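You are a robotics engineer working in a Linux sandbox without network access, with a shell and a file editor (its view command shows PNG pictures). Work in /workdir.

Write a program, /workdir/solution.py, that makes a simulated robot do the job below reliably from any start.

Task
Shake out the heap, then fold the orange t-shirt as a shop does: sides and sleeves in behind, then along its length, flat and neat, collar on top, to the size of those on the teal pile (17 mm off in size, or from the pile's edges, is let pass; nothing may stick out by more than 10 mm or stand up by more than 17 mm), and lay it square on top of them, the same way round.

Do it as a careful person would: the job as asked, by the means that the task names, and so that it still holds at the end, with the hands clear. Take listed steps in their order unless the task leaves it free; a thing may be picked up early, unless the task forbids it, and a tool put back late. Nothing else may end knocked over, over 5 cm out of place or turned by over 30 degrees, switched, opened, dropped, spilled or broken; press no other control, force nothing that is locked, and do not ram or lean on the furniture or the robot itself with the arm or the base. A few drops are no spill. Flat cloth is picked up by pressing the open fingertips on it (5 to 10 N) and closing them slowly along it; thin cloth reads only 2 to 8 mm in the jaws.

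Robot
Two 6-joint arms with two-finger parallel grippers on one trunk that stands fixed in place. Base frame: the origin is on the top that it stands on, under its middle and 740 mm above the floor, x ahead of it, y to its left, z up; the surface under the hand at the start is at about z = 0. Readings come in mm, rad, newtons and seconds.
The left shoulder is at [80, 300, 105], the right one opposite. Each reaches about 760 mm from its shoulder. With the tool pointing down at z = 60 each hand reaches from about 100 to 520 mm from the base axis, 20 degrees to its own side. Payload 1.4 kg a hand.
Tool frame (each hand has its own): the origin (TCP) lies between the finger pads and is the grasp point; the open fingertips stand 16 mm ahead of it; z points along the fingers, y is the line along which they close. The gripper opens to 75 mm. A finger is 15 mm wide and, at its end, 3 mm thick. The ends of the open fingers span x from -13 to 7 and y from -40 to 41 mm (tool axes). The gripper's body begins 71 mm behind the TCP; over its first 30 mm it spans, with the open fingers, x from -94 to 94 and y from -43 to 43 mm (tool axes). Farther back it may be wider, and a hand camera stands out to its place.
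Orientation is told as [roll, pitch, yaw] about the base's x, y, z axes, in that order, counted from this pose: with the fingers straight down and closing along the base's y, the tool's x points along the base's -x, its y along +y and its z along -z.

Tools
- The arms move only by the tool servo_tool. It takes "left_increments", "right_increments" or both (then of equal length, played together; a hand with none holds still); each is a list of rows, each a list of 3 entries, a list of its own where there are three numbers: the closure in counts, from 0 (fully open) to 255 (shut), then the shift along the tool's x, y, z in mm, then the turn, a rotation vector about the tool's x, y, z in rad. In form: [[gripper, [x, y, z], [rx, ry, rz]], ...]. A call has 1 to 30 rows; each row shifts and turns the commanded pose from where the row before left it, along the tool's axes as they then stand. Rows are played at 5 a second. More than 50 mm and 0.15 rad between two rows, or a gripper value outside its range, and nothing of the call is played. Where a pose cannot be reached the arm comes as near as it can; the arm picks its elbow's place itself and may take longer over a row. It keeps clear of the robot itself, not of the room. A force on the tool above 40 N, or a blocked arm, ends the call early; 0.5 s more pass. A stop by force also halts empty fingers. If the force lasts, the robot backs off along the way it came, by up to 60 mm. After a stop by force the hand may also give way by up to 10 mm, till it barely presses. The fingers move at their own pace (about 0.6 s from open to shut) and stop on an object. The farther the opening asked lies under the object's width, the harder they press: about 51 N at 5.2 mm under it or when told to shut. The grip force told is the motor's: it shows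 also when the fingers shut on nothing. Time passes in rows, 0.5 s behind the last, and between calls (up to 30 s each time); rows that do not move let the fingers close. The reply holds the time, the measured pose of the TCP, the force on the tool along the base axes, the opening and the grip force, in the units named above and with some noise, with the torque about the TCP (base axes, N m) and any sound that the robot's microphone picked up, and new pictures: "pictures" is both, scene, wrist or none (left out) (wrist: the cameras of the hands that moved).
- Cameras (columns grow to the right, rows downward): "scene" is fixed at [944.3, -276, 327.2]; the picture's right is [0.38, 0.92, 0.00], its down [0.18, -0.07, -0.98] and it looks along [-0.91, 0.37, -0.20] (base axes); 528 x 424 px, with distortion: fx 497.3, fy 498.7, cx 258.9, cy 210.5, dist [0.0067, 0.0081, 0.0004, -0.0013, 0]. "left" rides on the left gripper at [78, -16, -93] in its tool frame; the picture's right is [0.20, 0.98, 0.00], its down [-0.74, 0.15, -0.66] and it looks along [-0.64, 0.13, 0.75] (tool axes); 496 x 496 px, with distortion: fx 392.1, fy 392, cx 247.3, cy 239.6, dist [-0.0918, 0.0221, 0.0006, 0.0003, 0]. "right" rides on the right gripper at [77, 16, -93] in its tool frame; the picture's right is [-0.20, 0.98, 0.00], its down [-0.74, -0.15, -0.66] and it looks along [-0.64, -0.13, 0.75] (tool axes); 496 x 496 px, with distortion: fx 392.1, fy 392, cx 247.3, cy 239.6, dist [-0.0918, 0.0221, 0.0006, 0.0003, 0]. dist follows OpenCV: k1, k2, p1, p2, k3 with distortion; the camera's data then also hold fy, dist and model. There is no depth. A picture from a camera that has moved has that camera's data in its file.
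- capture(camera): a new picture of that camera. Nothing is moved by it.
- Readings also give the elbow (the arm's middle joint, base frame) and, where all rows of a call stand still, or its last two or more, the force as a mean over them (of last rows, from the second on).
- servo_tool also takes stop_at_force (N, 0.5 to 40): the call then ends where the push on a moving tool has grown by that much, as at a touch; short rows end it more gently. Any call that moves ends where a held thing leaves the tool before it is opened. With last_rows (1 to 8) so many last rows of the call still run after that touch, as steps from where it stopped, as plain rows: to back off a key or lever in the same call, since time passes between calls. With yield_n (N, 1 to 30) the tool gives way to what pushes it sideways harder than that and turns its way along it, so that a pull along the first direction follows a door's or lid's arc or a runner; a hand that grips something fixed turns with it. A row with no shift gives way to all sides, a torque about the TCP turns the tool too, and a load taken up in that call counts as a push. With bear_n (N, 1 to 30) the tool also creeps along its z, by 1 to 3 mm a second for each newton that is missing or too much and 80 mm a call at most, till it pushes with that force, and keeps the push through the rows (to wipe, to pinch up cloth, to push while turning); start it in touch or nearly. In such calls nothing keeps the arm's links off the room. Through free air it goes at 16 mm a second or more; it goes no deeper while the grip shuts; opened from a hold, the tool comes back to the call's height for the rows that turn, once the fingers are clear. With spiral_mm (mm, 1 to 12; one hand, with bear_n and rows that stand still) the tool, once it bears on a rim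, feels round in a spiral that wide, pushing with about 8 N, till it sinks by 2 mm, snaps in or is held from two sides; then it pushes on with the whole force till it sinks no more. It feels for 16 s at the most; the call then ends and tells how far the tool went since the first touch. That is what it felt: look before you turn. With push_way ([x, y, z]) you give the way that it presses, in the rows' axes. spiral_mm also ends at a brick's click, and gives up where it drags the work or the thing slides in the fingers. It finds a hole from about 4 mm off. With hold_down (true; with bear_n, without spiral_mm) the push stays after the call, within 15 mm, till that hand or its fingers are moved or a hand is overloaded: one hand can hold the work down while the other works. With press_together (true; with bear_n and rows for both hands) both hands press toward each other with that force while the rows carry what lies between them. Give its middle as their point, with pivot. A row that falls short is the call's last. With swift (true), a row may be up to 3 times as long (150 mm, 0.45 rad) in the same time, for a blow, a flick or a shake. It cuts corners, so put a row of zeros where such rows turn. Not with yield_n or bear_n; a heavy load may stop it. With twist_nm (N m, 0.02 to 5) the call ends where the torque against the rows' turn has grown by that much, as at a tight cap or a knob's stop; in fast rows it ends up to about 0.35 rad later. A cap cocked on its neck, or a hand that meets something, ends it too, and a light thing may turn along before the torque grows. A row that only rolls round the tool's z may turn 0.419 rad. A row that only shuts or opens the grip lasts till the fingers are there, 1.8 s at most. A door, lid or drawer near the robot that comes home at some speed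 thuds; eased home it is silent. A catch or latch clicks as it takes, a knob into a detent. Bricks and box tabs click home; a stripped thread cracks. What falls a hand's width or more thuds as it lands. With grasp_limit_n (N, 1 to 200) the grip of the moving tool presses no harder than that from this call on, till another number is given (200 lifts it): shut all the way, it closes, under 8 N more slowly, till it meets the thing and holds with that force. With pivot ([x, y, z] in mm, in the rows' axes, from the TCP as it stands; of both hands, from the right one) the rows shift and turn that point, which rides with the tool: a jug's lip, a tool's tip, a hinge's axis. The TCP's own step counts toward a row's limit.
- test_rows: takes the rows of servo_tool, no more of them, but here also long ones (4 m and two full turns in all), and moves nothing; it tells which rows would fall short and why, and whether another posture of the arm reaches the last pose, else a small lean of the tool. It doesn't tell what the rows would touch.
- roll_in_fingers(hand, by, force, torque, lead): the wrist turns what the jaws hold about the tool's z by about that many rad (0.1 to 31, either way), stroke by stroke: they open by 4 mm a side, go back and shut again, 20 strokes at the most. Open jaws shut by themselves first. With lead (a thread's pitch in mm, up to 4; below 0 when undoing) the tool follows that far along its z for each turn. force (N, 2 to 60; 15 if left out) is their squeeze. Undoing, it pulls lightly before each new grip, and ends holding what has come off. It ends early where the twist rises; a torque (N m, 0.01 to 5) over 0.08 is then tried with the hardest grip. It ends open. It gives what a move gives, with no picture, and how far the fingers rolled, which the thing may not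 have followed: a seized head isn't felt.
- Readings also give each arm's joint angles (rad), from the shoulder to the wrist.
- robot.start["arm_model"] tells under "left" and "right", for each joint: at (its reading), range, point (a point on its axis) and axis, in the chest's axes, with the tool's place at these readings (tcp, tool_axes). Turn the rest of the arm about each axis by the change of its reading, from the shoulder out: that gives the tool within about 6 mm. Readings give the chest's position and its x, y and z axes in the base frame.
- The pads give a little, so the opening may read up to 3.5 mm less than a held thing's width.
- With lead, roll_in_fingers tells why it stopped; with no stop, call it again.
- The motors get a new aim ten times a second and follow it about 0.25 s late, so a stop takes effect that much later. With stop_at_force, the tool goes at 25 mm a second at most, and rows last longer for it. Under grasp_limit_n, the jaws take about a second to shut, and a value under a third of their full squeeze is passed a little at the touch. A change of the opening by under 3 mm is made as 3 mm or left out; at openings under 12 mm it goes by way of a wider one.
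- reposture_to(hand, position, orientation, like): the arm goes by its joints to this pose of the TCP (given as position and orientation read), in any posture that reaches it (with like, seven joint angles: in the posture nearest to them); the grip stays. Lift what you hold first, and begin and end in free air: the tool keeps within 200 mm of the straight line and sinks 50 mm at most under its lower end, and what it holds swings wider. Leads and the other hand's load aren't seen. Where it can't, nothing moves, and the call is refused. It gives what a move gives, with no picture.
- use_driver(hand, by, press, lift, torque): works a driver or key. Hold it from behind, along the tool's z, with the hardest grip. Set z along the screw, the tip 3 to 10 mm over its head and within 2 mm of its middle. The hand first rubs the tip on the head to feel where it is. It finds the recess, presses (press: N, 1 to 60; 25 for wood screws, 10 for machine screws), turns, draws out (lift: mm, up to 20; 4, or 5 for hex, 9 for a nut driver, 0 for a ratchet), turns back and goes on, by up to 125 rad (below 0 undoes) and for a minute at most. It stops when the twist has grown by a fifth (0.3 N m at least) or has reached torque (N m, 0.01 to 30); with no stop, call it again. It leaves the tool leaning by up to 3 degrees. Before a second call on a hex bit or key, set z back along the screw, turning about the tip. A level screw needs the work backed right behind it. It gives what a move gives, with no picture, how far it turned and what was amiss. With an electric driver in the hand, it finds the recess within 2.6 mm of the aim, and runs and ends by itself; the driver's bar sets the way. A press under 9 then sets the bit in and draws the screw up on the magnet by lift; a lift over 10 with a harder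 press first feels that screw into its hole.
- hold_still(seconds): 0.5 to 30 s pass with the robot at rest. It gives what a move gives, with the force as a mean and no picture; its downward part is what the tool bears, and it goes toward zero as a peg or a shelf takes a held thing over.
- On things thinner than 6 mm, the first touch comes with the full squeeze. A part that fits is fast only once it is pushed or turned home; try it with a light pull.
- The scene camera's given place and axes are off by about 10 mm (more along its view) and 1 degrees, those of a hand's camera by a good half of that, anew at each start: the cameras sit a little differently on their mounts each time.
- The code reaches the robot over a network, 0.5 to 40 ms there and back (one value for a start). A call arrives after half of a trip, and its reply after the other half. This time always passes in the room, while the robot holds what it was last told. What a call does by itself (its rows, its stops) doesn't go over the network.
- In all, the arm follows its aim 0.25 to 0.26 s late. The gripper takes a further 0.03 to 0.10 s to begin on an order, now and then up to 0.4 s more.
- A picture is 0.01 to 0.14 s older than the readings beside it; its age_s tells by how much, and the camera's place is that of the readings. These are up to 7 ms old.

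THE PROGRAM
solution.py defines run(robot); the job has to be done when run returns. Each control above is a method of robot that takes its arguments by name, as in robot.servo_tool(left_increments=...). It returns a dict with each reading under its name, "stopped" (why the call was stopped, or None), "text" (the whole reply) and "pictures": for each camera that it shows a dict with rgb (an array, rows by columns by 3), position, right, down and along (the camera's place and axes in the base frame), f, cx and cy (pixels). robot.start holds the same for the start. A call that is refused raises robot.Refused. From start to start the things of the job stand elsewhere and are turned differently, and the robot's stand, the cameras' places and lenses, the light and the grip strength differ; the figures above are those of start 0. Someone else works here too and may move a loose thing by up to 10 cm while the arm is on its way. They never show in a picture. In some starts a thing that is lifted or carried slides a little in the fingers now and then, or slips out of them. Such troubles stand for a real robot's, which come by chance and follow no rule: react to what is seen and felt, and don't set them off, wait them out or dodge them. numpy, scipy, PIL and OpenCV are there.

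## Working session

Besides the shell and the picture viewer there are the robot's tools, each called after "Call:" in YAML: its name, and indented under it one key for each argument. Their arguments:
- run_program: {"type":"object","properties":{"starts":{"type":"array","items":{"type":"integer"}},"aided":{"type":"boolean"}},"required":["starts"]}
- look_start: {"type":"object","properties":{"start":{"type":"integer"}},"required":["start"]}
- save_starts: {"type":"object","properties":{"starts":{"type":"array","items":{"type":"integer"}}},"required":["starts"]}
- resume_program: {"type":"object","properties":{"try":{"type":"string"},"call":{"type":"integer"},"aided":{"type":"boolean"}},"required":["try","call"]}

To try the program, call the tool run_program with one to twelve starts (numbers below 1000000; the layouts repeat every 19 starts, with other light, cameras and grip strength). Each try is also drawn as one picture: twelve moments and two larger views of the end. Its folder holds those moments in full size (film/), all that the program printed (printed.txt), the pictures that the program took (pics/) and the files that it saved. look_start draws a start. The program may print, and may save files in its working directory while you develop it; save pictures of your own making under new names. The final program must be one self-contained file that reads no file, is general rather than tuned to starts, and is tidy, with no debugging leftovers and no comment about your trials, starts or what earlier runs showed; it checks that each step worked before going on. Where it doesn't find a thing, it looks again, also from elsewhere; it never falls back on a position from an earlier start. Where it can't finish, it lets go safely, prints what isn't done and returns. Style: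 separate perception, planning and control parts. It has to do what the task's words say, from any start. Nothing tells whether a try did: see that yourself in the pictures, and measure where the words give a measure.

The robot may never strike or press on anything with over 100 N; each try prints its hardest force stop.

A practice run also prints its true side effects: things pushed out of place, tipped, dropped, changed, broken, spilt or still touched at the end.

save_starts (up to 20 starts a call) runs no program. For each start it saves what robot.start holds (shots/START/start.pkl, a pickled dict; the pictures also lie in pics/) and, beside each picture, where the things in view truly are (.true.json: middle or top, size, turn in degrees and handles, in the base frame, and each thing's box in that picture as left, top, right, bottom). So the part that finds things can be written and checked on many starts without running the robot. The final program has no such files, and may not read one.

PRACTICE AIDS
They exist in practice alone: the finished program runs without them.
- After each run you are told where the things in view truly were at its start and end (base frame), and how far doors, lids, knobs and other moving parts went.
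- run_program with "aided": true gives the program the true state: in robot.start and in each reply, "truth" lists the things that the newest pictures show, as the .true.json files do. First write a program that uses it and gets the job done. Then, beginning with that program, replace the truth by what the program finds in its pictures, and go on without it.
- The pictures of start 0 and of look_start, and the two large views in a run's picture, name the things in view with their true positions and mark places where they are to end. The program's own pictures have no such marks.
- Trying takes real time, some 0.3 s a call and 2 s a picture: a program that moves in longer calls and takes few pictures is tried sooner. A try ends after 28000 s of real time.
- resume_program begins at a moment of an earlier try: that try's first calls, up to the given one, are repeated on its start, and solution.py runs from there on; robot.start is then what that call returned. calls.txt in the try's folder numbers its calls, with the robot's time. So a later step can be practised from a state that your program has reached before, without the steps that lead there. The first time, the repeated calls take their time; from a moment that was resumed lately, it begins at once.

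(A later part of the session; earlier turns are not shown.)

```bash
cd /workdir; python3 -c "
import json,pickle,numpy as np
for i in [0,19,38,1,20,3,22,5,100,12,1000,54321,999999]:
    t=json.load(open(f'shots/{i}/pics/000_scene.true.json'))['things']
    s=pickle.load(open(f'shots/{i}/start.pkl','rb'))
    o=[x for x in t if 'orange' in x['name']][0]
    print(i,i%19,o['centre'],o['neck'],o['lies_open'],[(x['centre'],x['yaw']) for x in t if 'orange' not in x['name']],s['pictures']['scene']['position'],s['pictures']['scene']['f'],s['pictures']['left']['f'],s['pictures']['left']['cx'],s['pictures']['left']['dist'])
"
mkdir -p dev; cat > dev/kin.py <<'E'
import numpy as np
from scipy.spatial.transform import Rotation as Rot
R0=np.diag([-1.,1.,-1.])
def rpy2R(o): return Rot.from_euler('xyz',o).as_matrix()@R0
def R2rpy(R): return Rot.from_matrix(R@R0).as_euler('xyz')
def rotv(v): return Rot.from_rotvec(v).as_matrix()
class Arm:
    def __init__(s,m,chest):
        k=[0,1,3,4,5,6]
        s.at=np.array(m['at'])[k]; s.rng=np.array(m['range'])[k]
        s.pt=np.array(m['point'])[k]+chest; s.ax=np.array(m['axis'])[k]; s.ax/=np.linalg.norm(s.ax,axis=1)[:,None]
        s.tcp=np.array(m['tcp'])+chest; s.R=np.array(m['tool_axes']).T
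        u,_,v=np.linalg.svd(s.R); s.R=u@v
    def fk(s,q,full=False):
        R=np.eye(3);t=np.zeros(3);P=[];A=[]
        for i in range(6):
            P.append(R@s.pt[i]+t);A.append(R@s.ax[i])
            a=s.ax[i];d=q[i]-s.at[i]
            K=np.array([[0,-a[2],a[1]],[a[2],0,-a[0]],[-a[1],a[0],0]])
            r=np.eye(3)+np.sin(d)*K+(1-np.cos(d))*K@K
            t=t+R@(s.pt[i]-r@s.pt[i]);R=R@r
        p=R@s.tcp+t;Rt=R@s.R
        return (p,Rt,np.array(P),np.array(A)) if full else (p,Rt)
    def ik(s,p,R,q0=None,it=40,margin=0.03):
        q=np.array(s.at if q0 is None else q0,float)
        for _ in range(it):
            pp,RR,P,A=s.fk(q,True)
            e=np.r_[p-pp,200*Rot.from_matrix(R@RR.T).as_rotvec()]
            if np.abs(e).max()<0.05: break
            J=np.vstack([np.cross(A,pp-P).T,200*A.T])
            dq=np.linalg.solve(J.T@J+30*np.eye(6),J.T@e)
            dq*=min(1,0.4/max(np.abs(dq).max(),1e-9))
            q=np.clip(q+dq,s.rng[:,0]+margin,s.rng[:,1]-margin)
        return q,np.linalg.norm(e)
E
python3 -c "
import sys;sys.path.insert(0,'dev')
from kin import *
import pickle
s=pickle.load(open('shots/0/start.pkl','rb'))
np.set_printoptions(precision=3,suppress=True,linewidth=200)
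a=Arm(s['arm_model']['left'],np.array(s['chest position']))
print(a.fk(a.at),rpy2R(s['left_orientation']))
print(a.fk([0,0,0,0,np.pi/2,0],True))
for pitch in [0.4,0,-0.3,-0.6,-0.9,-1.2,-1.57]:
  print('pitch',pitch)
  for z in [15,60,120,200,300,400]:
    ok=[r for r in range(0,800,20) if a.ik(np.array([60+r,300,z]),rpy2R([0,pitch,0]))[1]<1]
    print('  z',z,(ok[0],ok[-1]) if ok else None)
"
```

```text
0 0 [287.0, 12.0, 2.0] [88.0, 53.0, 2.0] 1.0 [([335.0, 462.0, 31.0], 76.0), ([326.0, 462.0, 10.0], 74.0)] [ 944.3 -276.   327.2] 497.3 392.1 247.3 [-0.0918  0.0221  0.0006  0.0003  0.    ]
19 0 [287.0, 12.0, 2.0] [88.0, 53.0, 2.0] 1.0 [([335.0, 462.0, 31.0], 76.0), ([326.0, 462.0, 10.0], 74.0)] [ 204.  -770.7  293.1] 573.5 392.1 247.3 [-0.0918  0.0221  0.0006  0.0003  0.    ]
38 0 [287.0, 12.0, 2.0] [88.0, 53.0, 2.0] 1.0 [([335.0, 462.0, 31.0], 76.0), ([326.0, 462.0, 10.0], 74.0)] [1159.2  483.3  602.3] 573.5 392.1 247.3 [-0.0918  0.0221  0.0006  0.0003  0.    ]
1 1 [302.0, -85.0, 2.0] [99.0, -95.0, 2.0] 1.0 [([360.0, 358.0, 31.0], 72.0), ([350.0, 356.0, 10.0], 69.0)] [1230.3 -443.9  454.2] 573.5 392.1 247.3 [-0.0918  0.0221  0.0006  0.0003  0.    ]
20 1 [302.0, -85.0, 2.0] [99.0, -95.0, 2.0] 1.0 [([360.0, 358.0, 31.0], 72.0), ([350.0, 356.0, 10.0], 69.0)] [ 974.3 -108.9  380. ] 461.5 392.1 247.3 [-0.0918  0.0221  0.0006  0.0003  0.    ]
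3 3 [399.0, -358.0, 2.0] [256.0, -502.0, 2.0] 1.0 [([250.0, 57.0, 31.0], 132.0), ([243.0, 50.0, 10.0], 130.0)] [971.2 521.6 305. ] 573.5 392.1 247.3 [-0.0918  0.0221  0.0006  0.0003  0.    ]
22 3 [399.0, -358.0, 2.0] [256.0, -502.0, 2.0] 1.0 [([250.0, 57.0, 31.0], 132.0), ([243.0, 50.0, 10.0], 130.0)] [1128.5 -256.2  427.9] 570.3 392.1 247.3 [-0.0918  0.0221  0.0006  0.0003  0.    ]
5 5 [277.0, 8.0, 2.0] [74.0, 0.0, 2.0] 1.0 [([352.0, 366.0, 31.0], 92.0), ([342.0, 361.0, 10.0], 90.0)] [ 900.  -208.9  491.6] 573.5 392.1 247.3 [-0.0918  0.0221  0.0006  0.0003  0.    ]
100 5 [277.0, 8.0, 2.0] [74.0, 0.0, 2.0] 1.0 [([352.0, 366.0, 31.0], 92.0), ([342.0, 361.0, 10.0], 90.0)] [ 946.5 -125.2  421.8] 459.6 392.1 247.3 [-0.0918  0.0221  0.0006  0.0003  0.    ]
12 12 [294.0, -8.0, 2.0] [92.0, 14.0, 2.0] 1.0 [([400.0, 511.0, 31.0], 73.0), ([390.0, 510.0, 10.0], 71.0)] [1230.4 -355.9  568.6] 573.5 392.1 247.3 [-0.0918  0.0221  0.0006  0.0003  0.    ]
1000 12 [294.0, -8.0, 2.0] [92.0, 14.0, 2.0] 1.0 [([400.0, 511.0, 31.0], 73.0), ([390.0, 510.0, 10.0], 71.0)] [926.3 330.8 303.7] 519.5 392.1 247.3 [-0.0918  0.0221  0.0006  0.0003  0.    ]
54321 0 [287.0, 12.0, 2.0] [88.0, 53.0, 2.0] 1.0 [([335.0, 462.0, 31.0], 76.0), ([326.0, 462.0, 10.0], 74.0)] [992.1  56.9 335.1] 453.7 392.1 247.3 [-0.0918  0.0221  0.0006  0.0003  0.    ]
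999999 10 [295.0, -71.0, 2.0] [95.0, -104.0, 2.0] 1.0 [([302.0, 387.0, 31.0], 63.0), ([293.0, 383.0, 10.0], 61.0)] [837.5 417.4 435.9] 573.5 392.1 247.3 [-0.0918  0.0221  0.0006  0.0003  0.    ]
(array([396. , 296.1, 115.1]), array([[-1.   , -0.001, -0.02 ],
       [-0.001,  1.   , -0.006],
       [ 0.02 , -0.006, -1.   ]])) [[-1.    -0.002 -0.021]
 [-0.002  1.    -0.005]
 [ 0.021 -0.005 -1.   ]]
(array([ 64.033, 299.875, 854.296]), array([[ 1.,  0.,  0.],
       [-0.,  1.,  0.],
       [-0., -0.,  1.]]), array([[ 60.   , 299.9  ,  64.   ],
       [ 80.001, 299.843, 104.9  ],
       [ 80.019, 299.856, 368.954],
       [ 19.994, 299.873, 613.951],
       [-19.512, 299.948, 687.966],
       [ 20.08 , 299.866, 723.276]]), array([[ 0.,  0., -1.],
       [ 0.,  1.,  0.],
       [ 0.,  1., -0.],
       [ 0.,  1., -0.],
       [-1.,  0.,  0.],
       [-0., -0., -1.]]))
pitch 0.4
  z 15 (0, 320)
  z 60 (0, 280)
  z 120 None
  z 200 None
  z 300 None
  z 400 None
pitch 0
  z 15 (0, 460)
  z 60 (20, 440)
  z 120 (80, 380)
  z 200 None
  z 300 None
  z 400 None
pitch -0.3
  z 15 (20, 540)
  z 60 (40, 520)
  z 120 (60, 480)
  z 200 (140, 400)
  z 300 None
  z 400 None
pitch -0.6
  z 15 (80, 600)
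  z 60 (60, 600)
  z 120 (60, 560)
  z 200 (80, 520)
  z 300 (200, 400)
  z 400 None
pitch -0.9
  z 15 (160, 680)
  z 60 (140, 660)
  z 120 (100, 640)
  z 200 (60, 600)
  z 300 (100, 520)
  z 400 (240, 360)
pitch -1.2
  z 15 (320, 740)
  z 60 (280, 720)
  z 120 (200, 720)
  z 200 (120, 680)
  z 300 (40, 620)
  z 400 (80, 520)
pitch -1.57
  z 15 (520, 760)
  z 60 (460, 760)
  z 120 (340, 760)
  z 200 (220, 740)
  z 300 (120, 700)
  z 400 (0, 640)
```

```bash
cd /workdir; cat > dev/lib0.py <<'E'
import time,pickle
np.set_printoptions(precision=1,suppress=True,linewidth=200)
class Rob:
    def __init__(s,robot):
        s.r=robot; s.last=robot.start; s.log=[]
        s.p={h:np.array(s.last[h+'_position'],float) for h in('left','right')}
        s.R={h:rpy2R(s.last[h+'_orientation']) for h in('left','right')}
        s.g={h:0 for h in s.p}
    def pos(s,h): return np.array(s.last[h+'_position'],float)
    def rot(s,h): return rpy2R(s.last[h+'_orientation'])
    def sync(s,h): s.p[h]=s.pos(h); s.R[h]=s.rot(h)
    def show(s,tag,hs=('left','right')):
        l=s.last
        for h in hs:
            print(f"{tag:12s} t={l['clock']:.1f} {h[0]} cmd{s.p[h]} pos{s.pos(h)} rpy{np.degrees(l[h+'_orientation'])} F{np.array(l[h+'_wrist_force'])} w={l[h+'_gripper_width']} gf={l[h+'_grasp_force']} stop={l['stopped']} real={time.time()-T0:.0f}")
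        if 'truth' in l and l['truth']:
            t=l['truth']; t=t['things'] if isinstance(t,dict) else t
            for x in t:
                if 'orange' in x['name']: print('      ',{k:v for k,v in x.items() if k not in('name','box')})
    def rows(s,h,poses):
        out=[]
        for p,R,g in poses:
            out.append([int(g),(s.R[h].T@(p-s.p[h])).tolist(),Rot.from_matrix(s.R[h].T@R).as_rotvec().tolist()])
            s.p[h]=np.array(p,float);s.R[h]=R;s.g[h]=g
        return out
    def play(s,tag,paths,pictures='none',**kw):
        n=max(len(v) for v in paths.values())
        paths={h:list(v)+[v[-1]]*(n-len(v)) for h,v in paths.items()}
        for i in range(0,n,30):
            a={h+'_increments':s.rows(h,v[i:i+30]) for h,v in paths.items()}
            s.last=s.r.servo_tool(pictures=pictures if i+30>=n else 'none',**a,**kw)
            s.log.append((tag,s.last))
            if s.last['stopped']: break
        s.show(tag,paths.keys())
        return s.last
    def line(s,h,p,R=None,g=None,n=None,step=40):
        p=np.array(p,float);R=s.R[h] if R is None else R;g=s.g[h] if g is None else g
        v=Rot.from_matrix(s.R[h].T@R).as_rotvec()
        m=int(max(1,np.ceil(np.linalg.norm(p-s.p[h])/step),np.ceil(np.linalg.norm(v)/0.14)))
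        n=max(m,n or 0)
        return [(s.p[h]+(p-s.p[h])*k/n,s.R[h]@rotv(v*k/n),s.g[h]+(g-s.g[h])*k/n) for k in range(1,n+1)]
    def go(s,tag,pictures='none',step=40,n=None,kw={},**t):
        N=max(len(s.line(h,*v,step=step,n=n)) for h,v in t.items())
        return s.play(tag,{h:s.line(h,*v,n=N,step=step) for h,v in t.items()},pictures,**kw)
    def save(s): pickle.dump((s.r.start,s.log),open('log.pkl','wb'))
T0=time.time()
def tool(yaw=0,tilt=0,az=0):
    # fingers lean by tilt toward azimuth az
    return rotv(tilt*np.array([np.sin(az),-np.cos(az),0]))@rotv([0,0,yaw])@R0
E
cat > dev/e1.py <<'E'
def run(robot):
    b=Rob(robot); b.show('start')
    for i in range(3): b.go('zero',left=(b.p['left'],),right=(b.p['right'],))
    b.go('view1','both',left=([260,200,300],tool(-0.5,0.65,-0.5)),right=([260,-200,300],tool(0.5,0.65,0.5)))
    print(b.last['text'])
    b.go('view2','both',left=([260,300,300],tool(1.57,0.65,0)),right=([260,-300,300],tool(1.57,0.65,0)))
    b.go('over','both',left=([475,160,60],tool(0,0.1,-0.3)),right=([300,-300,150],tool(0,0,0)))
    b.go('down','both',left=([475,160,20],))
    b.go('bear','both',left=([475,160,20],),n=8,kw=dict(bear_n=7))
    print(b.last['text'])
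    b.go('close','both',left=([475,160,20],None,255),n=10,kw=dict(bear_n=7))
    print(b.last['text'])
    b.sync('left')
    b.go('lift','both',left=(b.p['left']+[0,-20,70],),step=15)
    b.go('lift','both',left=(b.p['left']+[0,-60,0],),step=15)
    b.save()
E
cat dev/kin.py dev/lib0.py dev/e1.py > solution.py
```

```text
(no output)
```

Call:
run_program:
  starts: [5]
  aided: true

```text
start 5: the program ran to its end; ended at 25 s after 11 calls; force stops 0; side effects: tee is still touched; picture: runs/004_start5/film.png
truly, at the start (base frame, mm): orange t-shirt middle [277.0, 8.0, 2.0], its own corners (two of the hem, then the upper outer ends) [[502.0, 183.0, 2.0], [514.0, -150.0, 2.0], [171.0, -249.0, 3.0], [153.0, 256.0, 3.0]], the middle of its top edge [74.0, 0.0, 2.0], 100% lying open; folded teal t-shirt middle [352.0, 366.0, 31.0], turned 92.0 degrees; folded teal t-shirt middle [342.0, 361.0, 10.0], turned 90.0 degrees
truly, at the end (base frame, mm): orange t-shirt middle [289.0, 11.0, 6.0], its own corners (two of the hem, then the upper outer ends) [[499.0, 79.0, 52.0], [528.0, -126.0, 2.0], [189.0, -241.0, 2.0], [189.0, 252.0, 2.0]], the middle of its top edge [86.0, 6.0, 2.0], 93% lying open
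[-0.01, 0.0, 0.0]
right_gripper_width: 75.0
right_grasp_force: 0.0
right_joint angles: [0.002, 0.044, 0.0, 1.669, 1.422, 1.578, 0.0]
right_elbow: [91.2, -299.9, 368.9]
left joints allow a turn about the tool's z of: [2.443, -1.745]
chest position: [-0.1, 0.1, 105.0]
chest axes: [[1.0, 0.0, 0.0001], [0.0, 1.0, 0.0], [-0.0001, 0.0, 1.0]]
close        t=22.5 l cmd[475. 160.  20.] pos[479.4 154.6  17. ] rpy[-3.4 -6.7  0.3] F[-0.4 -0.1  6.4] w=3.6 gf=55.9 stop=None real=60
       {'centre': [284.0, 18.0, 3.0], 'corners': [[528.0, -126.0, 2.0], [500.0, 157.0, 15.0], [152.0, 260.0, 2.0], [191.0, -242.0, 2.0]], 'top_z': 26.0, 'own_corners': [[500.0, 156.0, 5.0], [528.0, -126.0, 2.0], [191.0, -242.0, 2.0], [152.0, 260.0, 2.0]], 'lies_open': 1.0, 'neck': [81.0, 2.0, 2.0]}
clock: 22.5
left_position: [479.4, 154.6, 17.0]
left_orientation: [-0.059, -0.117, 0.005]
left_wrist_force: [-0.4, -0.1, 6.4]
left_mean force: [0.49, 0.55, 7.31]
left_torque: [-0.05, 0.06, 0.03]
left_gripper_width: 3.6
left_grasp_force: 55.9
left_joint angles: [0.295, 0.773, 0.0, 1.171, 1.068, 1.548, 0.298]
left_elbow: [254.9, 240.0, 293.9]
right_position: [299.7, -300.7, 152.7]
right_orientation: [-0.007, -0.005, 0.002]
right_wrist_force: [-0.7, 0.3, 1.0]
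right_mean force: [-0.12, 0.23, 0.32]
right_torque: [-0.02, 0.0, 0.03]
right_gripper_width: 75.0
right_grasp_force: 0.1
right_joint angles: [0.002, 0.044, 0.0, 1.67, 1.422, 1.578, 0.0]
right_elbow: [92.1, -300.1, 368.8]
left joints allow a turn about the tool's z of: [2.443, -1.745]
chest position: [-0.1, 0.1, 105.0]
chest axes: [[1.0, 0.0, 0.0001], [0.0, 1.0, 0.0], [-0.0001, 0.0, 1.0]]
lift         t=24.0 l cmd[479.4 134.6  87. ] pos[478.5 138.   68.4] rpy[-2.5 -5.5  0.1] F[-3.7  0.9 -0.8] w=3.6 gf=55.9 stop=None real=68
       {'centre': [286.0, 17.0, 6.0], 'corners': [[529.0, -126.0, 2.0], [499.0, 140.0, 65.0], [110.0, 160.0, 2.0], [200.0, -247.0, 3.0]], 'top_z': 76.0, 'own_corners': [[499.0, 140.0, 55.0], [529.0, -126.0, 2.0], [189.0, -241.0, 2.0], [166.0, 259.0, 2.0]], 'lies_open': 0.99, 'neck': [84.0, 5.0, 2.0]}
lift         t=25.4 l cmd[479.4  74.6  87. ] pos[478.3  77.2  66.3] rpy[-2.4 -5.4  0.1] F[-2.7  1.5 -0.5] w=3.6 gf=56.2 stop=None real=75
       {'centre': [289.0, 11.0, 6.0], 'corners': [[528.0, -126.0, 2.0], [199.0, 259.0, 3.0], [70.0, 61.0, 2.0], [200.0, -247.0, 3.0]], 'top_z': 73.0, 'own_corners': [[499.0, 79.0, 52.0], [528.0, -126.0, 2.0], [189.0, -241.0, 2.0], [189.0, 252.0, 2.0]], 'lies_open': 0.93, 'neck': [86.0, 6.0, 2.0]}
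```

```bash
cd /workdir; ls -R runs/004_start5; cat runs/004_start5/printed.txt | cut -c1-330 | head -120; cat runs/004_start5/calls.txt | cut -c1-200
```

```text
runs/004_start5:
calls.txt
film
film.png
log.pkl
pics
printed.txt
solution.py

runs/004_start5/film:
00_0s.png
01_4s.png
02_8s.png
03_8s.png
04_11s.png
05_12s.png
06_14s.png
07_22s.png
08_24s.png
09_24s.png
10_25s.png
11_25s.png

runs/004_start5/pics:
000_left.json
000_left.png
000_right.json
000_right.png
000_scene.json
000_scene.png
004_left.json
004_left.png
004_right.json
004_right.png
004_scene.json
004_scene.png
005_left.json
005_left.png
005_right.json
005_right.png
005_scene.json
005_scene.png
006_left.json
006_left.png
006_right.json
006_right.png
006_scene.json
006_scene.png
007_left.json
007_left.png
007_scene.json
007_scene.png
008_left.json
008_left.png
008_scene.json
008_scene.png
009_left.json
009_left.png
009_scene.json
009_scene.png
010_left.json
010_left.png
010_scene.json
010_scene.png
011_left.json
011_left.png
011_scene.json
011_scene.png
start        t=0.0 l cmd[396.6 295.3 129.8] pos[396.6 295.3 129.8] rpy[-0.5  1.  -0.1] F[-0.3 -0.4 -0.2] w=75.0 gf=0.0 stop=None real=0
start        t=0.0 r cmd[ 397.7 -296.4  126.6] pos[ 397.7 -296.4  126.6] rpy[ 0.3  1.2 -0.1] F[ 0.2 -0.1  0. ] w=75.0 gf=0.1 stop=None real=0
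       {'centre': [277.0, 8.0, 2.0], 'corners': [[514.0, -150.0, 2.0], [502.0, 183.0, 2.0], [153.0, 256.0, 3.0], [171.0, -249.0, 3.0]], 'top_z': 8.0, 'own_corners': [[502.0, 183.0, 2.0], [514.0, -150.0, 2.0], [171.0, -249.0, 3.0], [153.0, 256.0, 3.0]], 'lies_open': 1.0, 'neck': [74.0, 0.0, 2.0]}
zero         t=0.8 l cmd[396.6 295.3 129.8] pos[396.6 295.1 129.8] rpy[-0.5  1.  -0.1] F[-0.5  0.2  0.1] w=75.0 gf=0.0 stop=None real=1
zero         t=0.8 r cmd[ 397.7 -296.4  126.6] pos[ 397.7 -296.2  126.6] rpy[ 0.3  1.2 -0.1] F[-0.2 -0.1 -0.9] w=75.0 gf=0.0 stop=None real=1
       {'centre': [277.0, 8.0, 2.0], 'corners': [[514.0, -150.0, 2.0], [502.0, 183.0, 2.0], [153.0, 256.0, 3.0], [171.0, -249.0, 3.0]], 'top_z': 8.0, 'own_corners': [[502.0, 183.0, 2.0], [514.0, -150.0, 2.0], [171.0, -249.0, 3.0], [153.0, 256.0, 3.0]], 'lies_open': 1.0, 'neck': [74.0, 0.0, 2.0]}
zero         t=1.5 l cmd[396.6 295.3 129.8] pos[396.6 295.1 129.8] rpy[-0.5  1.  -0.1] F[ 0.  -0.1 -1.2] w=75.0 gf=0.1 stop=None real=1
zero         t=1.5 r cmd[ 397.7 -296.4  126.6] pos[ 397.7 -296.2  126.6] rpy[ 0.3  1.3 -0.1] F[0.5 0.3 1. ] w=75.0 gf=0.0 stop=None real=1
       {'centre': [277.0, 8.0, 2.0], 'corners': [[514.0, -150.0, 2.0], [502.0, 183.0, 2.0], [153.0, 256.0, 3.0], [171.0, -249.0, 3.0]], 'top_z': 8.0, 'own_corners': [[502.0, 183.0, 2.0], [514.0, -150.0, 2.0], [171.0, -249.0, 3.0], [153.0, 256.0, 3.0]], 'lies_open': 1.0, 'neck': [74.0, 0.0, 2.0]}
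zero         t=2.2 l cmd[396.6 295.3 129.8] pos[396.6 295.1 129.8] rpy[-0.5  1.  -0.1] F[-0.3  0.1  0.3] w=75.0 gf=0.1 stop=None real=2
zero         t=2.2 r cmd[ 397.7 -296.4  126.6] pos[ 397.7 -296.2  126.6] rpy[ 0.3  1.3 -0.1] F[-0.8  0.   0.4] w=75.0 gf=0.0 stop=None real=2
       {'centre': [277.0, 8.0, 2.0], 'corners': [[514.0, -150.0, 2.0], [502.0, 183.0, 2.0], [153.0, 256.0, 3.0], [171.0, -249.0, 3.0]], 'top_z': 8.0, 'own_corners': [[502.0, 183.0, 2.0], [514.0, -150.0, 2.0], [171.0, -249.0, 3.0], [153.0, 256.0, 3.0]], 'lies_open': 1.0, 'neck': [74.0, 0.0, 2.0]}
view1        t=4.2 l cmd[260. 200. 300.] pos[261.  199.2 298.3] rpy[ -0.1 -37.2 -28.6] F[ 0.1  1.4 -2.5] w=75.0 gf=0.1 stop=None real=5
view1        t=4.2 r cmd[ 260. -200.  300.] pos[ 261.4 -199.5  298.3] rpy[  0.4 -37.   28.8] F[-0.3  0.5 -1.4] w=75.0 gf=0.1 stop=None real=5
       {'centre': [277.0, 8.0, 2.0], 'corners': [[514.0, -150.0, 2.0], [502.0, 183.0, 2.0], [153.0, 256.0, 3.0], [171.0, -249.0, 3.0]], 'top_z': 8.0, 'own_corners': [[502.0, 183.0, 2.0], [514.0, -150.0, 2.0], [171.0, -249.0, 3.0], [153.0, 256.0, 3.0]], 'lies_open': 1.0, 'neck': [74.0, 0.0, 2.0]}
clock: 4.2
left_position: [261.0, 199.2, 298.3]
left_orientation: [-0.002, -0.649, -0.499]
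left_wrist_force: [0.1, 1.4, -2.5]
left_torque: [-0.07, -0.03, 0.01]
left_gripper_width: 75.0
left_grasp_force: 0.1
left_joint angles: [0.449, -0.372, 0.0, 1.468, 1.396, 1.538, -0.042]
left_elbow: [-8.0, 333.1, 351.1]
right_position: [261.4, -199.5, 298.3]
right_orientation: [0.007, -0.646, 0.502]
right_wrist_force: [-0.3, 0.5, -1.4]
right_torque: [0.04, -0.02, -0.02]
right_gripper_width: 75.0
right_grasp_force: 0.1
right_joint angles: [0.44, -0.367, 0.0, 1.463, 1.401, 1.527, -0.049]
right_elbow: [-7.0, -331.8, 352.0]
left joints allow a turn about the tool's z of: [2.269, -2.269]
right joints allow a turn about the tool's z of: [2.269, -2.269]
chest position: [-0.1, 0.1, 105.0]
chest axes: [[1.0, 0.0, 0.0], [0.0, 1.0, 0.0], [0.0, 0.0, 1.0]]
view2        t=7.8 l cmd[260. 300. 300.] pos[261.4 300.5 301.4] rpy[-37.6  -1.   89.7] F[ 0.3 -0.6  0.1] w=75.0 gf=0.0 stop=None real=9
view2        t=7.8 r cmd[ 260. -300.  300.] pos[ 259.4 -297.8  298.9] rpy[-37.   -0.7  90.2] F[0.5 0.6 0.8] w=75.0 gf=0.1 stop=None real=9
       {'centre': [277.0, 8.0, 2.0], 'corners': [[514.0, -150.0, 2.0], [502.0, 183.0, 2.0], [153.0, 256.0, 3.0], [171.0, -249.0, 3.0]], 'top_z': 8.0, 'own_corners': [[502.0, 183.0, 2.0], [514.0, -150.0, 2.0], [171.0, -249.0, 3.0], [153.0, 256.0, 3.0]], 'lies_open': 1.0, 'neck': [74.0, 0.0, 2.0]}
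over         t=10.7 l cmd[475. 160.  60.] pos[474.1 160.3  63.3] rpy[-2.  -5.6  0.7] F[-2.5  0.7 -0.4] w=75.0 gf=0.1 stop=None real=12
over         t=10.7 r cmd[ 300. -300.  150.] pos[ 299.9 -300.2  153.1] rpy[-0.3 -0.4  0.2] F[-0.1 -0.2 -0.3] w=75.0 gf=0.0 stop=None real=12
       {'centre': [277.0, 8.0, 2.0], 'corners': [[514.0, -150.0, 2.0], [502.0, 183.0, 2.0], [153.0, 256.0, 3.0], [171.0, -249.0, 3.0]], 'top_z': 8.0, 'own_corners': [[502.0, 183.0, 2.0], [514.0, -150.0, 2.0], [171.0, -249.0, 3.0], [153.0, 256.0, 3.0]], 'lies_open': 1.0, 'neck': [74.0, 0.0, 2.0]}
down         t=11.6 l cmd[475. 160.  20.] pos[476.8 159.5  24.1] rpy[-2.2 -5.8  0.7] F[ 1.3 -0.4  1.1] w=75.0 gf=0.2 stop=None real=14
       {'centre': [277.0, 8.0, 2.0], 'corners': [[514.0, -150.0, 2.0], [502.0, 183.0, 2.0], [153.0, 256.0, 3.0], [171.0, -249.0, 3.0]], 'top_z': 8.0, 'own_corners': [[502.0, 183.0, 2.0], [514.0, -150.0, 2.0], [171.0, -249.0, 3.0], [153.0, 256.0, 3.0]], 'lies_open': 1.0, 'neck': [74.0, 0.0, 2.0]}
bear         t=13.7 l cmd[475. 160.  20.] pos[477.5 158.8  18.5] rpy[-2.2 -5.9  0.7] F[ 1.5 -1.2  7.2] w=75.0 gf=0.1 stop=None real=20
       {'centre': [277.0, 8.0, 2.0], 'corners': [[514.0, -150.0, 2.0], [502.0, 183.0, 2.0], [153.0, 256.0, 2.0], [171.0, -249.0, 2.0]], 'top_z': 7.0, 'own_corners': [[502.0, 183.0, 2.0], [514.0, -150.0, 2.0], [171.0, -249.0, 2.0], [153.0, 256.0, 2.0]], 'lies_open': 1.0, 'neck': [74.0, 0.0, 2.0]}
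clock: 13.7
left_position: [477.5, 158.8, 18.5]
left_orientation: [-0.038, -0.103, 0.012]
left_wrist_force: [1.5, -1.2, 7.2]
left_mean force: [0.37, -0.15, 4.42]
left_torque: [0.23, 0.07, 0.02]
left_gripper_width: 75.0
left_grasp_force: 0.1
left_joint angles: [0.295, 0.778, 0.0, 1.155, 1.098, 1.566, 0.304]
left_elbow: [257.2, 240.0, 292.9]
right_position: [299.8, -300.6, 153.0]
right_orientation: [-0.007, -0.005, 0.003]
right_wrist_force: [-0.3, -0.9, -0.1]
right_mean force: [-0.09, 0.03, 0.39]
right_torque: [-0.01, 0.0, 0.0]
right_gripper_width: 75.0
right_grasp_force: 0.0
right_joint angles: [0.002, 0.044, 0.0, 1.669, 1.422, 1.578, 0.0]
right_elbow: [91.2, -299.9, 368.9]
left joints allow a turn about the tool's z of: [2.443, -1.745]
chest position: [-0.1, 0.1, 105.0]
chest axes: [[1.0, 0.0, 0.0001], [0.0, 1.0, 0.0], [-0.0001, 0.0, 1.0]]
close        t=22.5 l cmd[475. 160.  20.] pos[479.4 154.6  17. ] rpy[-3.4 -6.7  0.3] F[-0.4 -0.1  6.4] w=3.6 gf=55.9 stop=None real=60
       {'centre': [284.0, 18.0, 3.0], 'corners': [[528.0, -126.0, 2.0], [500.0, 157.0, 15.0], [152.0, 260.0, 2.0], [191.0, -242.0, 2.0]], 'top_z': 26.0, 'own_corners': [[500.0, 156.0, 5.0], [528.0, -126.0, 2.0], [191.0, -242.0, 2.0], [152.0, 260.0, 2.0]], 'lies_open': 1.0, 'neck': [81.0, 2.0, 2.0]}
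clock: 22.5
left_position: [479.4, 154.6, 17.0]
left_orientation: [-0.059, -0.117, 0.005]
left_wrist_force: [-0.4, -0.1, 6.4]
left_mean force: [0.49, 0.55, 7.31]
left_torque: [-0.05, 0.06, 0.03]
left_gripper_width: 3.6
left_grasp_force: 55.9
left_joint angles: [0.295, 0.773, 0.0, 1.171, 1.068, 1.548, 0.298]
left_elbow: [254.9, 240.0, 293.9]
right_position: [299.7, -300.7, 152.7]
right_orientation: [-0.007, -0.005, 0.002]
right_wrist_force: [-0.7, 0.3, 1.0]
right_mean force: [-0.12, 0.23, 0.32]
right_torque: [-0.02, 0.0, 0.03]
right_gripper_width: 75.0
right_grasp_force: 0.1
right_joint angles: [0.002, 0.044, 0.0, 1.67, 1.422, 1.578, 0.0]
right_elbow: [92.1, -300.1, 368.8]
left joints allow a turn about the tool's z of: [2.443, -1.745]
chest position: [-0.1, 0.1, 105.0]
chest axes: [[1.0, 0.0, 0.0001], [0.0, 1.0, 0.0], [-0.0001, 0.0, 1.0]]
lift         t=24.0 l cmd[479.4 134.6  87. ] pos[478.5 138.   68.4] rpy[-2.5 -5.5  0.1] F[-3.7  0.9 -0.8] w=3.6 gf=55.9 stop=None real=68
       {'centre': [286.0, 17.0, 6.0], 'corners': [[529.0, -126.0, 2.0], [499.0, 140.0, 65.0], [110.0, 160.0, 2.0], [200.0, -247.0, 3.0]], 'top_z': 76.0, 'own_corners': [[499.0, 140.0, 55.0], [529.0, -126.0, 2.0], [189.0, -241.0, 2.0], [166.0, 259.0, 2.0]], 'lies_open': 0.99, 'neck': [84.0, 5.0, 2.0]}
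lift         t=25.4 l cmd[479.4  74.6  87. ] pos[478.3  77.2  66.3] rpy[-2.4 -5.4  0.1] F[-2.7  1.5 -0.5] w=3.6 gf=56.2 stop=None real=75
       {'centre': [289.0, 11.0, 6.0], 'corners': [[528.0, -126.0, 2.0], [199.0, 259.0, 3.0], [70.0, 61.0, 2.0], [200.0, -247.0, 3.0]], 'top_z': 73.0, 'own_corners': [[499.0, 79.0, 52.0], [528.0, -126.0, 2.0], [189.0, -241.0, 2.0], [189.0, 252.0, 2.0]], 'lies_open': 0.93, 'neck': [86.0, 6.0, 2.0]}
1 0.8 s servo_tool
2 1.5 s servo_tool
3 2.2 s servo_tool
4 4.2 s servo_tool
5 7.8 s servo_tool
6 10.7 s servo_tool
7 11.6 s servo_tool
8 13.7 s servo_tool
9 22.5 s servo_tool
10 24.0 s servo_tool
11 25.4 s servo_tool
```

View /workdir/runs/004_start5/film.png

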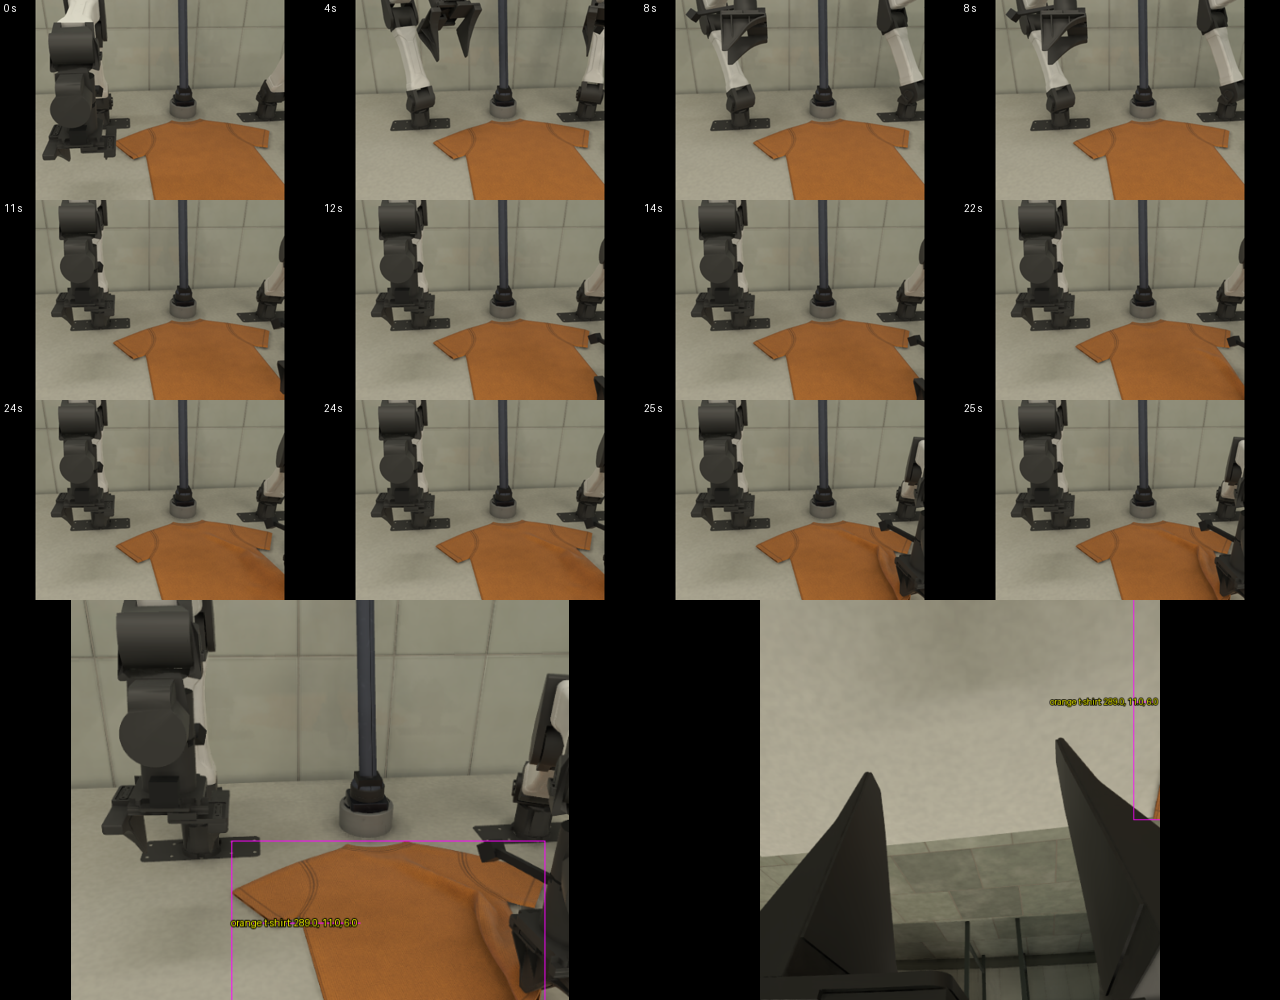

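```bash
cd /workdir; cat > dev/sheet.py <<'E'
import sys,glob,os
from PIL import Image,ImageDraw
def sheet(files,out='/workdir/tmp.png',cols=4,w=400):
    ims=[Image.open(f).convert('RGB') for f in files]
    ims=[i.resize((w,int(i.height*w/i.width)),Image.LANCZOS) for i in ims]
    h=max(i.height for i in ims);rows=(len(ims)+cols-1)//cols
    W=Image.new('RGB',(w*min(cols,len(ims)),h*rows))
    for k,(i,f) in enumerate(zip(ims,files)):
        ImageDraw.Draw(i).text((3,3),os.path.basename(f)[:-4],fill=(255,255,0))
        W.paste(i,((k%cols)*w,(k//cols)*h))
    W.save(out)
if __name__=='__main__':
    sheet(sys.argv[3:],cols=int(sys.argv[1]),w=int(sys.argv[2]))
E
cd runs/004_start5/pics; python3 /workdir/dev/sheet.py 4 400 004_left.png 004_right.png 005_left.png 005_right.png 006_left.png 007_left.png 008_left.png 009_left.png 010_left.png 011_left.png 009_scene.png 011_scene.png
```

```text
(no output)
```

View /workdir/tmp.png

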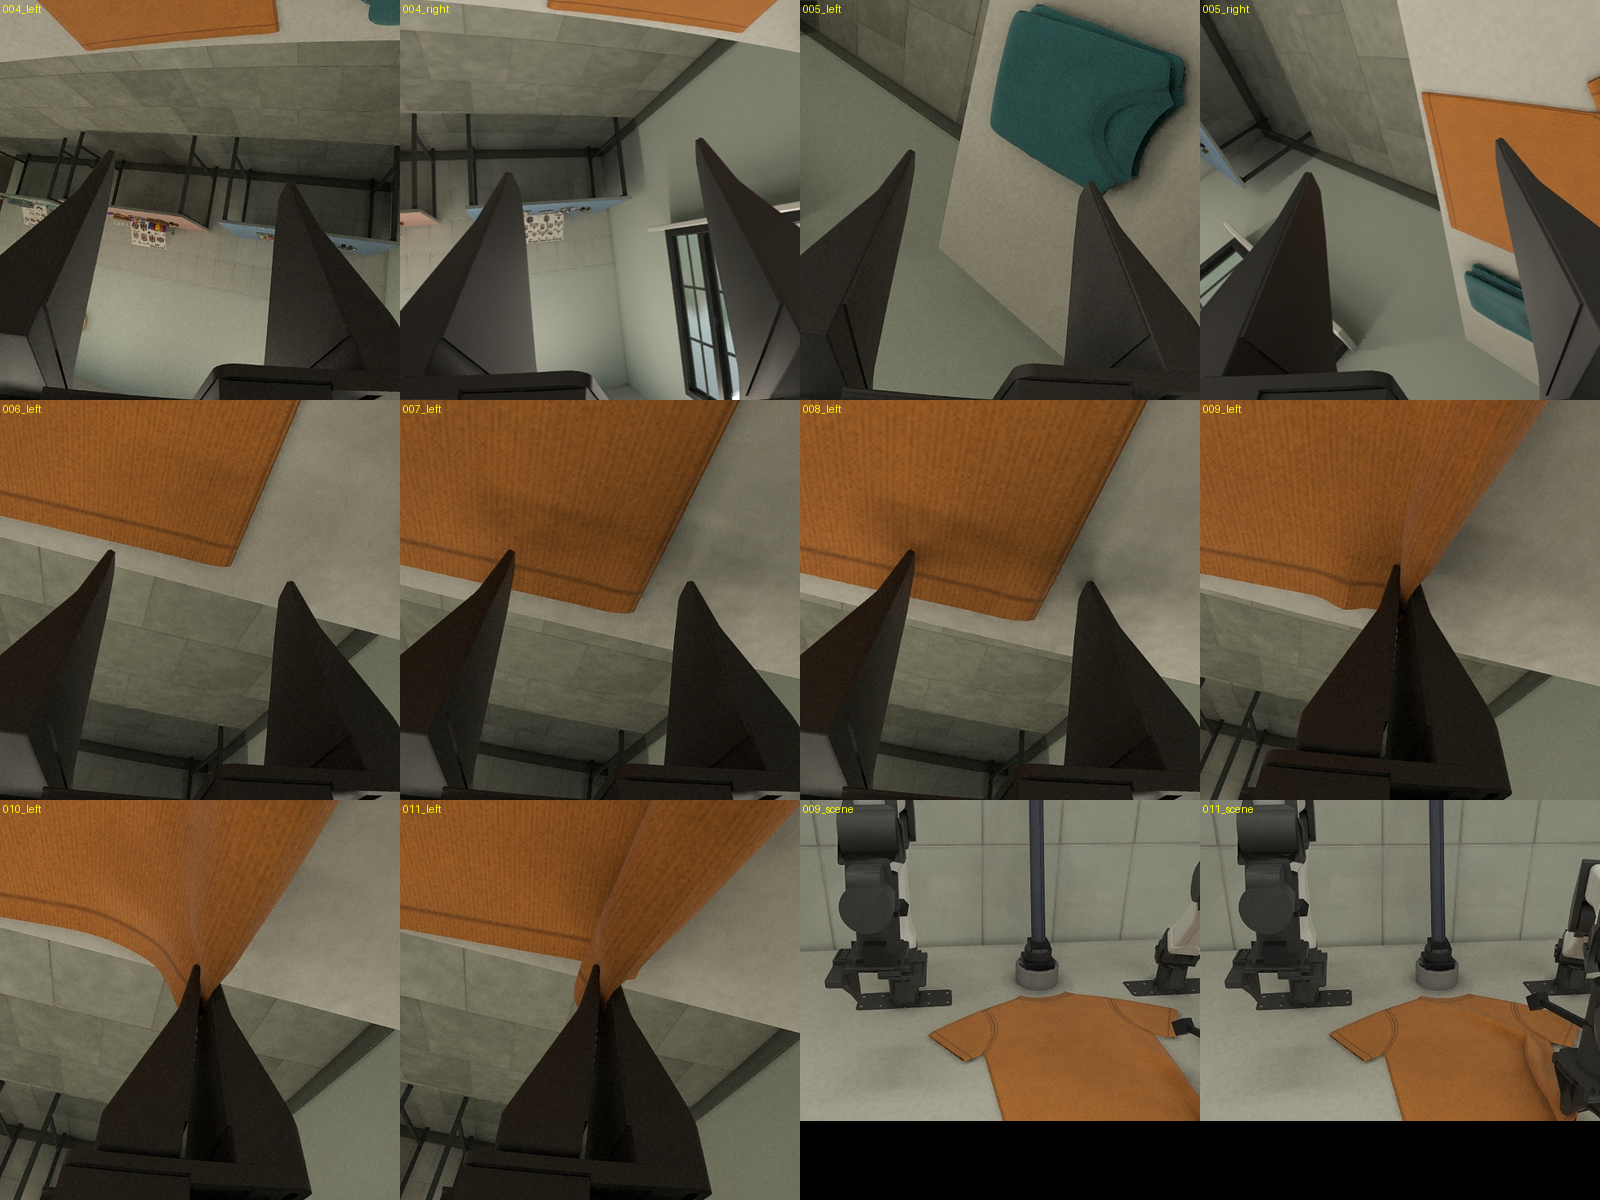

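```bash
cd /workdir; cat > dev/views.py <<'E'
import sys;sys.path.insert(0,'/workdir/dev')
from kin import *
import pickle
np.set_printoptions(precision=2,suppress=True,linewidth=200)
s=pickle.load(open('/workdir/shots/0/start.pkl','rb'))
for h in('left','right'):
    a=Arm(s['arm_model'][h],np.array(s['chest position']))
    c=s['pictures'][h];R=rpy2R(s[h+'_orientation']);p=np.array(s[h+'_position'])
    cp=R.T@(c['position']-p);cR=R.T@np.c_[c['right'],c['down'],c['along']]
    print(h,cp,cR.T)
    for q in ([0,-.2,1.2,1.45,1.57,1.9],[0,-.2,1.2,1.45,1.2,1.9],[0,-.2,1.2,1.45,1.9,1.9],[0,-.2,1.5,1.45,1.9,1.9],[0,.1,1.2,1.45,1.9,1.9],[0,.1,1.2,1.45,1.2,1.9],[0,.3,.9,1.45,1.2,1.9],[0,.3,.9,1.45,1.9,1.9],[0,-.4,1.7,1.45,1.9,1.9],[0,-.4,1.7,1.45,1.2,1.9]):
        pp,RR,P,A=a.fk(q,True);cam=pp+RR@cp;d=RR@cR@[0,-.25,1]
        print(q,'tcp',pp,'elb',P[2],'cam',cam,'hit',cam-d*cam[2]/d[2],'tilt %.0f'%np.degrees(np.arccos(-d[2]/np.linalg.norm(d))))
E
python3 dev/views.py
```

```text
left [ 78.41 -15.12 -93.6 ] [[ 0.2   0.98  0.  ]
 [-0.74  0.15 -0.66]
 [-0.64  0.13  0.75]]
[0, -0.2, 1.2, 1.45, 1.57, 1.9] tcp [365.42 258.14 370.48] elb [ 27.56 299.86 363.69] cam [336.24 188.89 467.9 ] hit [555.73 408.06  -0.  ] tilt 34
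[0, -0.2, 1.2, 1.45, 1.2, 1.9] tcp [348.61 200.83 390.79] elb [ 27.56 299.86 363.69] cam [307.5  170.14 502.62] hit [555.81 193.51   0.  ] tilt 26
[0, -0.2, 1.2, 1.45, 1.9, 1.9] tcp [368.34 314.29 366.96] elb [ 27.56 299.86 363.69] cam [356.69 218.43 443.21] hit [534.   635.75   0.  ] tilt 46
[0, -0.2, 1.5, 1.45, 1.9, 1.9] tcp [354.09 314.29 266.11] elb [ 27.56 299.86 363.69] cam [365.49 218.43 342.39] hit [393.13 518.74   0.  ] tilt 41
[0, 0.1, 1.2, 1.45, 1.9, 1.9] tcp [432.91 314.28 270.05] elb [106.38 299.86 367.63] cam [444.31 218.42 346.33] hit [472.27 522.19   0.  ] tilt 41
[0, 0.1, 1.2, 1.45, 1.2, 1.9] tcp [421.1  200.83 298.64] elb [106.38 299.86 367.63] cam [414.87 170.13 417.62] hit [481.78 187.77   0.  ] tilt 9
[0, 0.3, 0.9, 1.45, 1.2, 1.9] tcp [478.08 200.83 319.93] elb [158.05 299.85 357.16] cam [460.01 170.13 437.69] hit [575.91 189.01   0.  ] tilt 15
[0, 0.3, 0.9, 1.45, 1.9, 1.9] tcp [492.69 314.28 292.66] elb [158.05 299.85 357.16] cam [496.42 218.42 369.69] hit [563.91 546.97   0.  ] tilt 42
[0, -0.4, 1.7, 1.45, 1.9, 1.9] tcp [303.72 314.29 250.53] elb [-22.81 299.86 348.12] cam [315.12 218.43 326.81] hit [341.5  505.08   0.  ] tilt 41
[0, -0.4, 1.7, 1.45, 1.2, 1.9] tcp [291.91 200.84 279.12] elb [-22.81 299.86 348.12] cam [285.68 170.14 398.11] hit [349.46 186.95   0.  ] tilt 9
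right [ 76.58  15.71 -92.65] [[-0.2   0.98 -0.  ]
 [-0.74 -0.15 -0.66]
 [-0.64 -0.13  0.75]]
[0, -0.2, 1.2, 1.45, 1.57, 1.9] tcp [ 365.34 -258.24  370.53] elb [  27.55 -300.11  363.63] cam [ 336.71 -190.92  467.2 ] hit [ 555.94 -410.34    0.  ] tilt 34
[0, -0.2, 1.2, 1.45, 1.2, 1.9] tcp [ 348.5  -200.97  390.86] elb [  27.55 -300.11  363.63] cam [ 308.34 -171.73  501.44] hit [ 556.2  -195.59    0.  ] tilt 26
[0, -0.2, 1.2, 1.45, 1.9, 1.9] tcp [ 368.28 -314.36  366.99] elb [  27.55 -300.11  363.63] cam [ 356.75 -220.63  443.  ] hit [ 533.97 -638.54    0.  ] tilt 46
[0, -0.2, 1.5, 1.45, 1.9, 1.9] tcp [ 354.05 -314.36  266.14] elb [  27.55 -300.11  363.63] cam [ 365.51 -220.63  342.17] hit [ 393.12 -521.31    0.  ] tilt 41
[0, 0.1, 1.2, 1.45, 1.9, 1.9] tcp [ 432.86 -314.36  270.09] elb [ 106.35 -300.11  367.58] cam [ 444.31 -220.63  346.11] hit [ 472.24 -524.77   -0.  ] tilt 41
[0, 0.1, 1.2, 1.45, 1.2, 1.9] tcp [ 421.01 -200.97  298.74] elb [ 106.35 -300.11  367.58] cam [ 415.33 -171.72  416.25] hit [ 482.1  -189.71    0.  ] tilt 9
[0, 0.3, 0.9, 1.45, 1.2, 1.9] tcp [ 477.97 -200.96  320.03] elb [ 158.01 -300.1   357.11] cam [ 460.59 -171.72  436.38] hit [ 576.24 -190.98    0.  ] tilt 15
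[0, 0.3, 0.9, 1.45, 1.9, 1.9] tcp [ 492.62 -314.35  292.7 ] elb [ 158.01 -300.1   357.11] cam [ 496.43 -220.62  369.49] hit [ 563.87 -549.6     0.  ] tilt 42
[0, -0.4, 1.7, 1.45, 1.9, 1.9] tcp [ 303.7  -314.37  250.57] elb [ -22.81 -300.11  348.06] cam [ 315.15 -220.64  326.59] hit [ 341.51 -507.63    0.  ] tilt 41
[0, -0.4, 1.7, 1.45, 1.2, 1.9] tcp [ 291.85 -200.98  279.21] elb [ -22.81 -300.11  348.06] cam [ 286.17 -171.73  396.72] hit [ 349.81 -188.88    0.  ] tilt 9
```

```bash
cd /workdir; cat >> dev/lib0.py <<'E'
def getq(b,h): return np.array(b.last[h+'_joint angles'])[[0,1,3,4,5,6]]
def jpath(b,h,q1,g=None):
    a=Arm(b.r.start['arm_model'][h],np.array(b.r.start['chest position']))
    q0,_=a.ik(b.p[h],b.R[h],getq(b,h)); q1=np.array(q1,float)
    for n in range(1,200):
        P=[(b.p[h],b.R[h])]+[a.fk(q0+(q1-q0)*k/n) for k in range(1,n+1)]
        if all(np.linalg.norm(u[0]-v[0])<48 and Rot.from_matrix(u[1].T@v[1]).magnitude()<0.145 for u,v in zip(P,P[1:])): break
    return [(p,R,b.g[h] if g is None else g) for p,R in P[1:]]
def truth(b,name='orange'):
    t=b.last['truth']; t=t['things'] if isinstance(t,dict) else t
    return [x for x in t if name in x['name']]
E
cat > dev/e2.py <<'E'
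def run(robot):
    b=Rob(robot); b.show('start')
    o=truth(b)[0]; C=np.array(o['own_corners']); cen=np.array(o['centre'])
    park=[-0.3,-0.1,1.5,1.4,1.57,0]
    b.play('park',{h:jpath(b,h,park) for h in('left','right')},'scene')
    for h,sg,cs in(('left',1,(0,3)),('right',-1,(1,2))):
        a=Arm(robot.start['arm_model'][h],np.array(robot.start['chest position']))
        def v(q):
            P=jpath(b,h,q); b.play('v',{h:P+P[-1:]},'wrist')
        for q in ([-0.3,-.4,1.7,1.45,1.2,1.9],[0.15,-.4,1.7,1.45,1.2,1.9],[0.6,-.4,1.7,1.45,1.2,1.9],[0.6,.1,1.2,1.45,1.2,1.9],[0.2,.1,1.2,1.45,1.2,1.9],[0.2,-.2,1.3,1.45,1.57,1.9],
                  [0.6,-.1,1.6,1.45,1.57,0],[1.0,-.4,1.7,1.45,1.94,-1.9],[1.0,.1,1.2,1.45,1.94,-1.9],[0.5,-.4,1.7,1.45,1.94,-1.9],[0.0,-.3,1.5,1.45,1.94,-1.9]): v(q)
        for c in (C[cs[0]],C[cs[1]]):
            d=c[:2]-[60,300*sg]; az=np.arctan2(d[1],d[0])
            for yaw,z,tl in((az,110,0.35),(az+0.8,70,0.35),(az-0.8,70,0.3)):
                q,e=a.ik(np.r_[c[:2],z],tool(yaw,tl,az),[-az*sg,0.4,1.3,1.3,1.57,0])
                if e<1: v(q)
        v(park)
    b.save()
E
cat dev/kin.py dev/lib0.py dev/e2.py > solution.py
```

```text
(no output)
```

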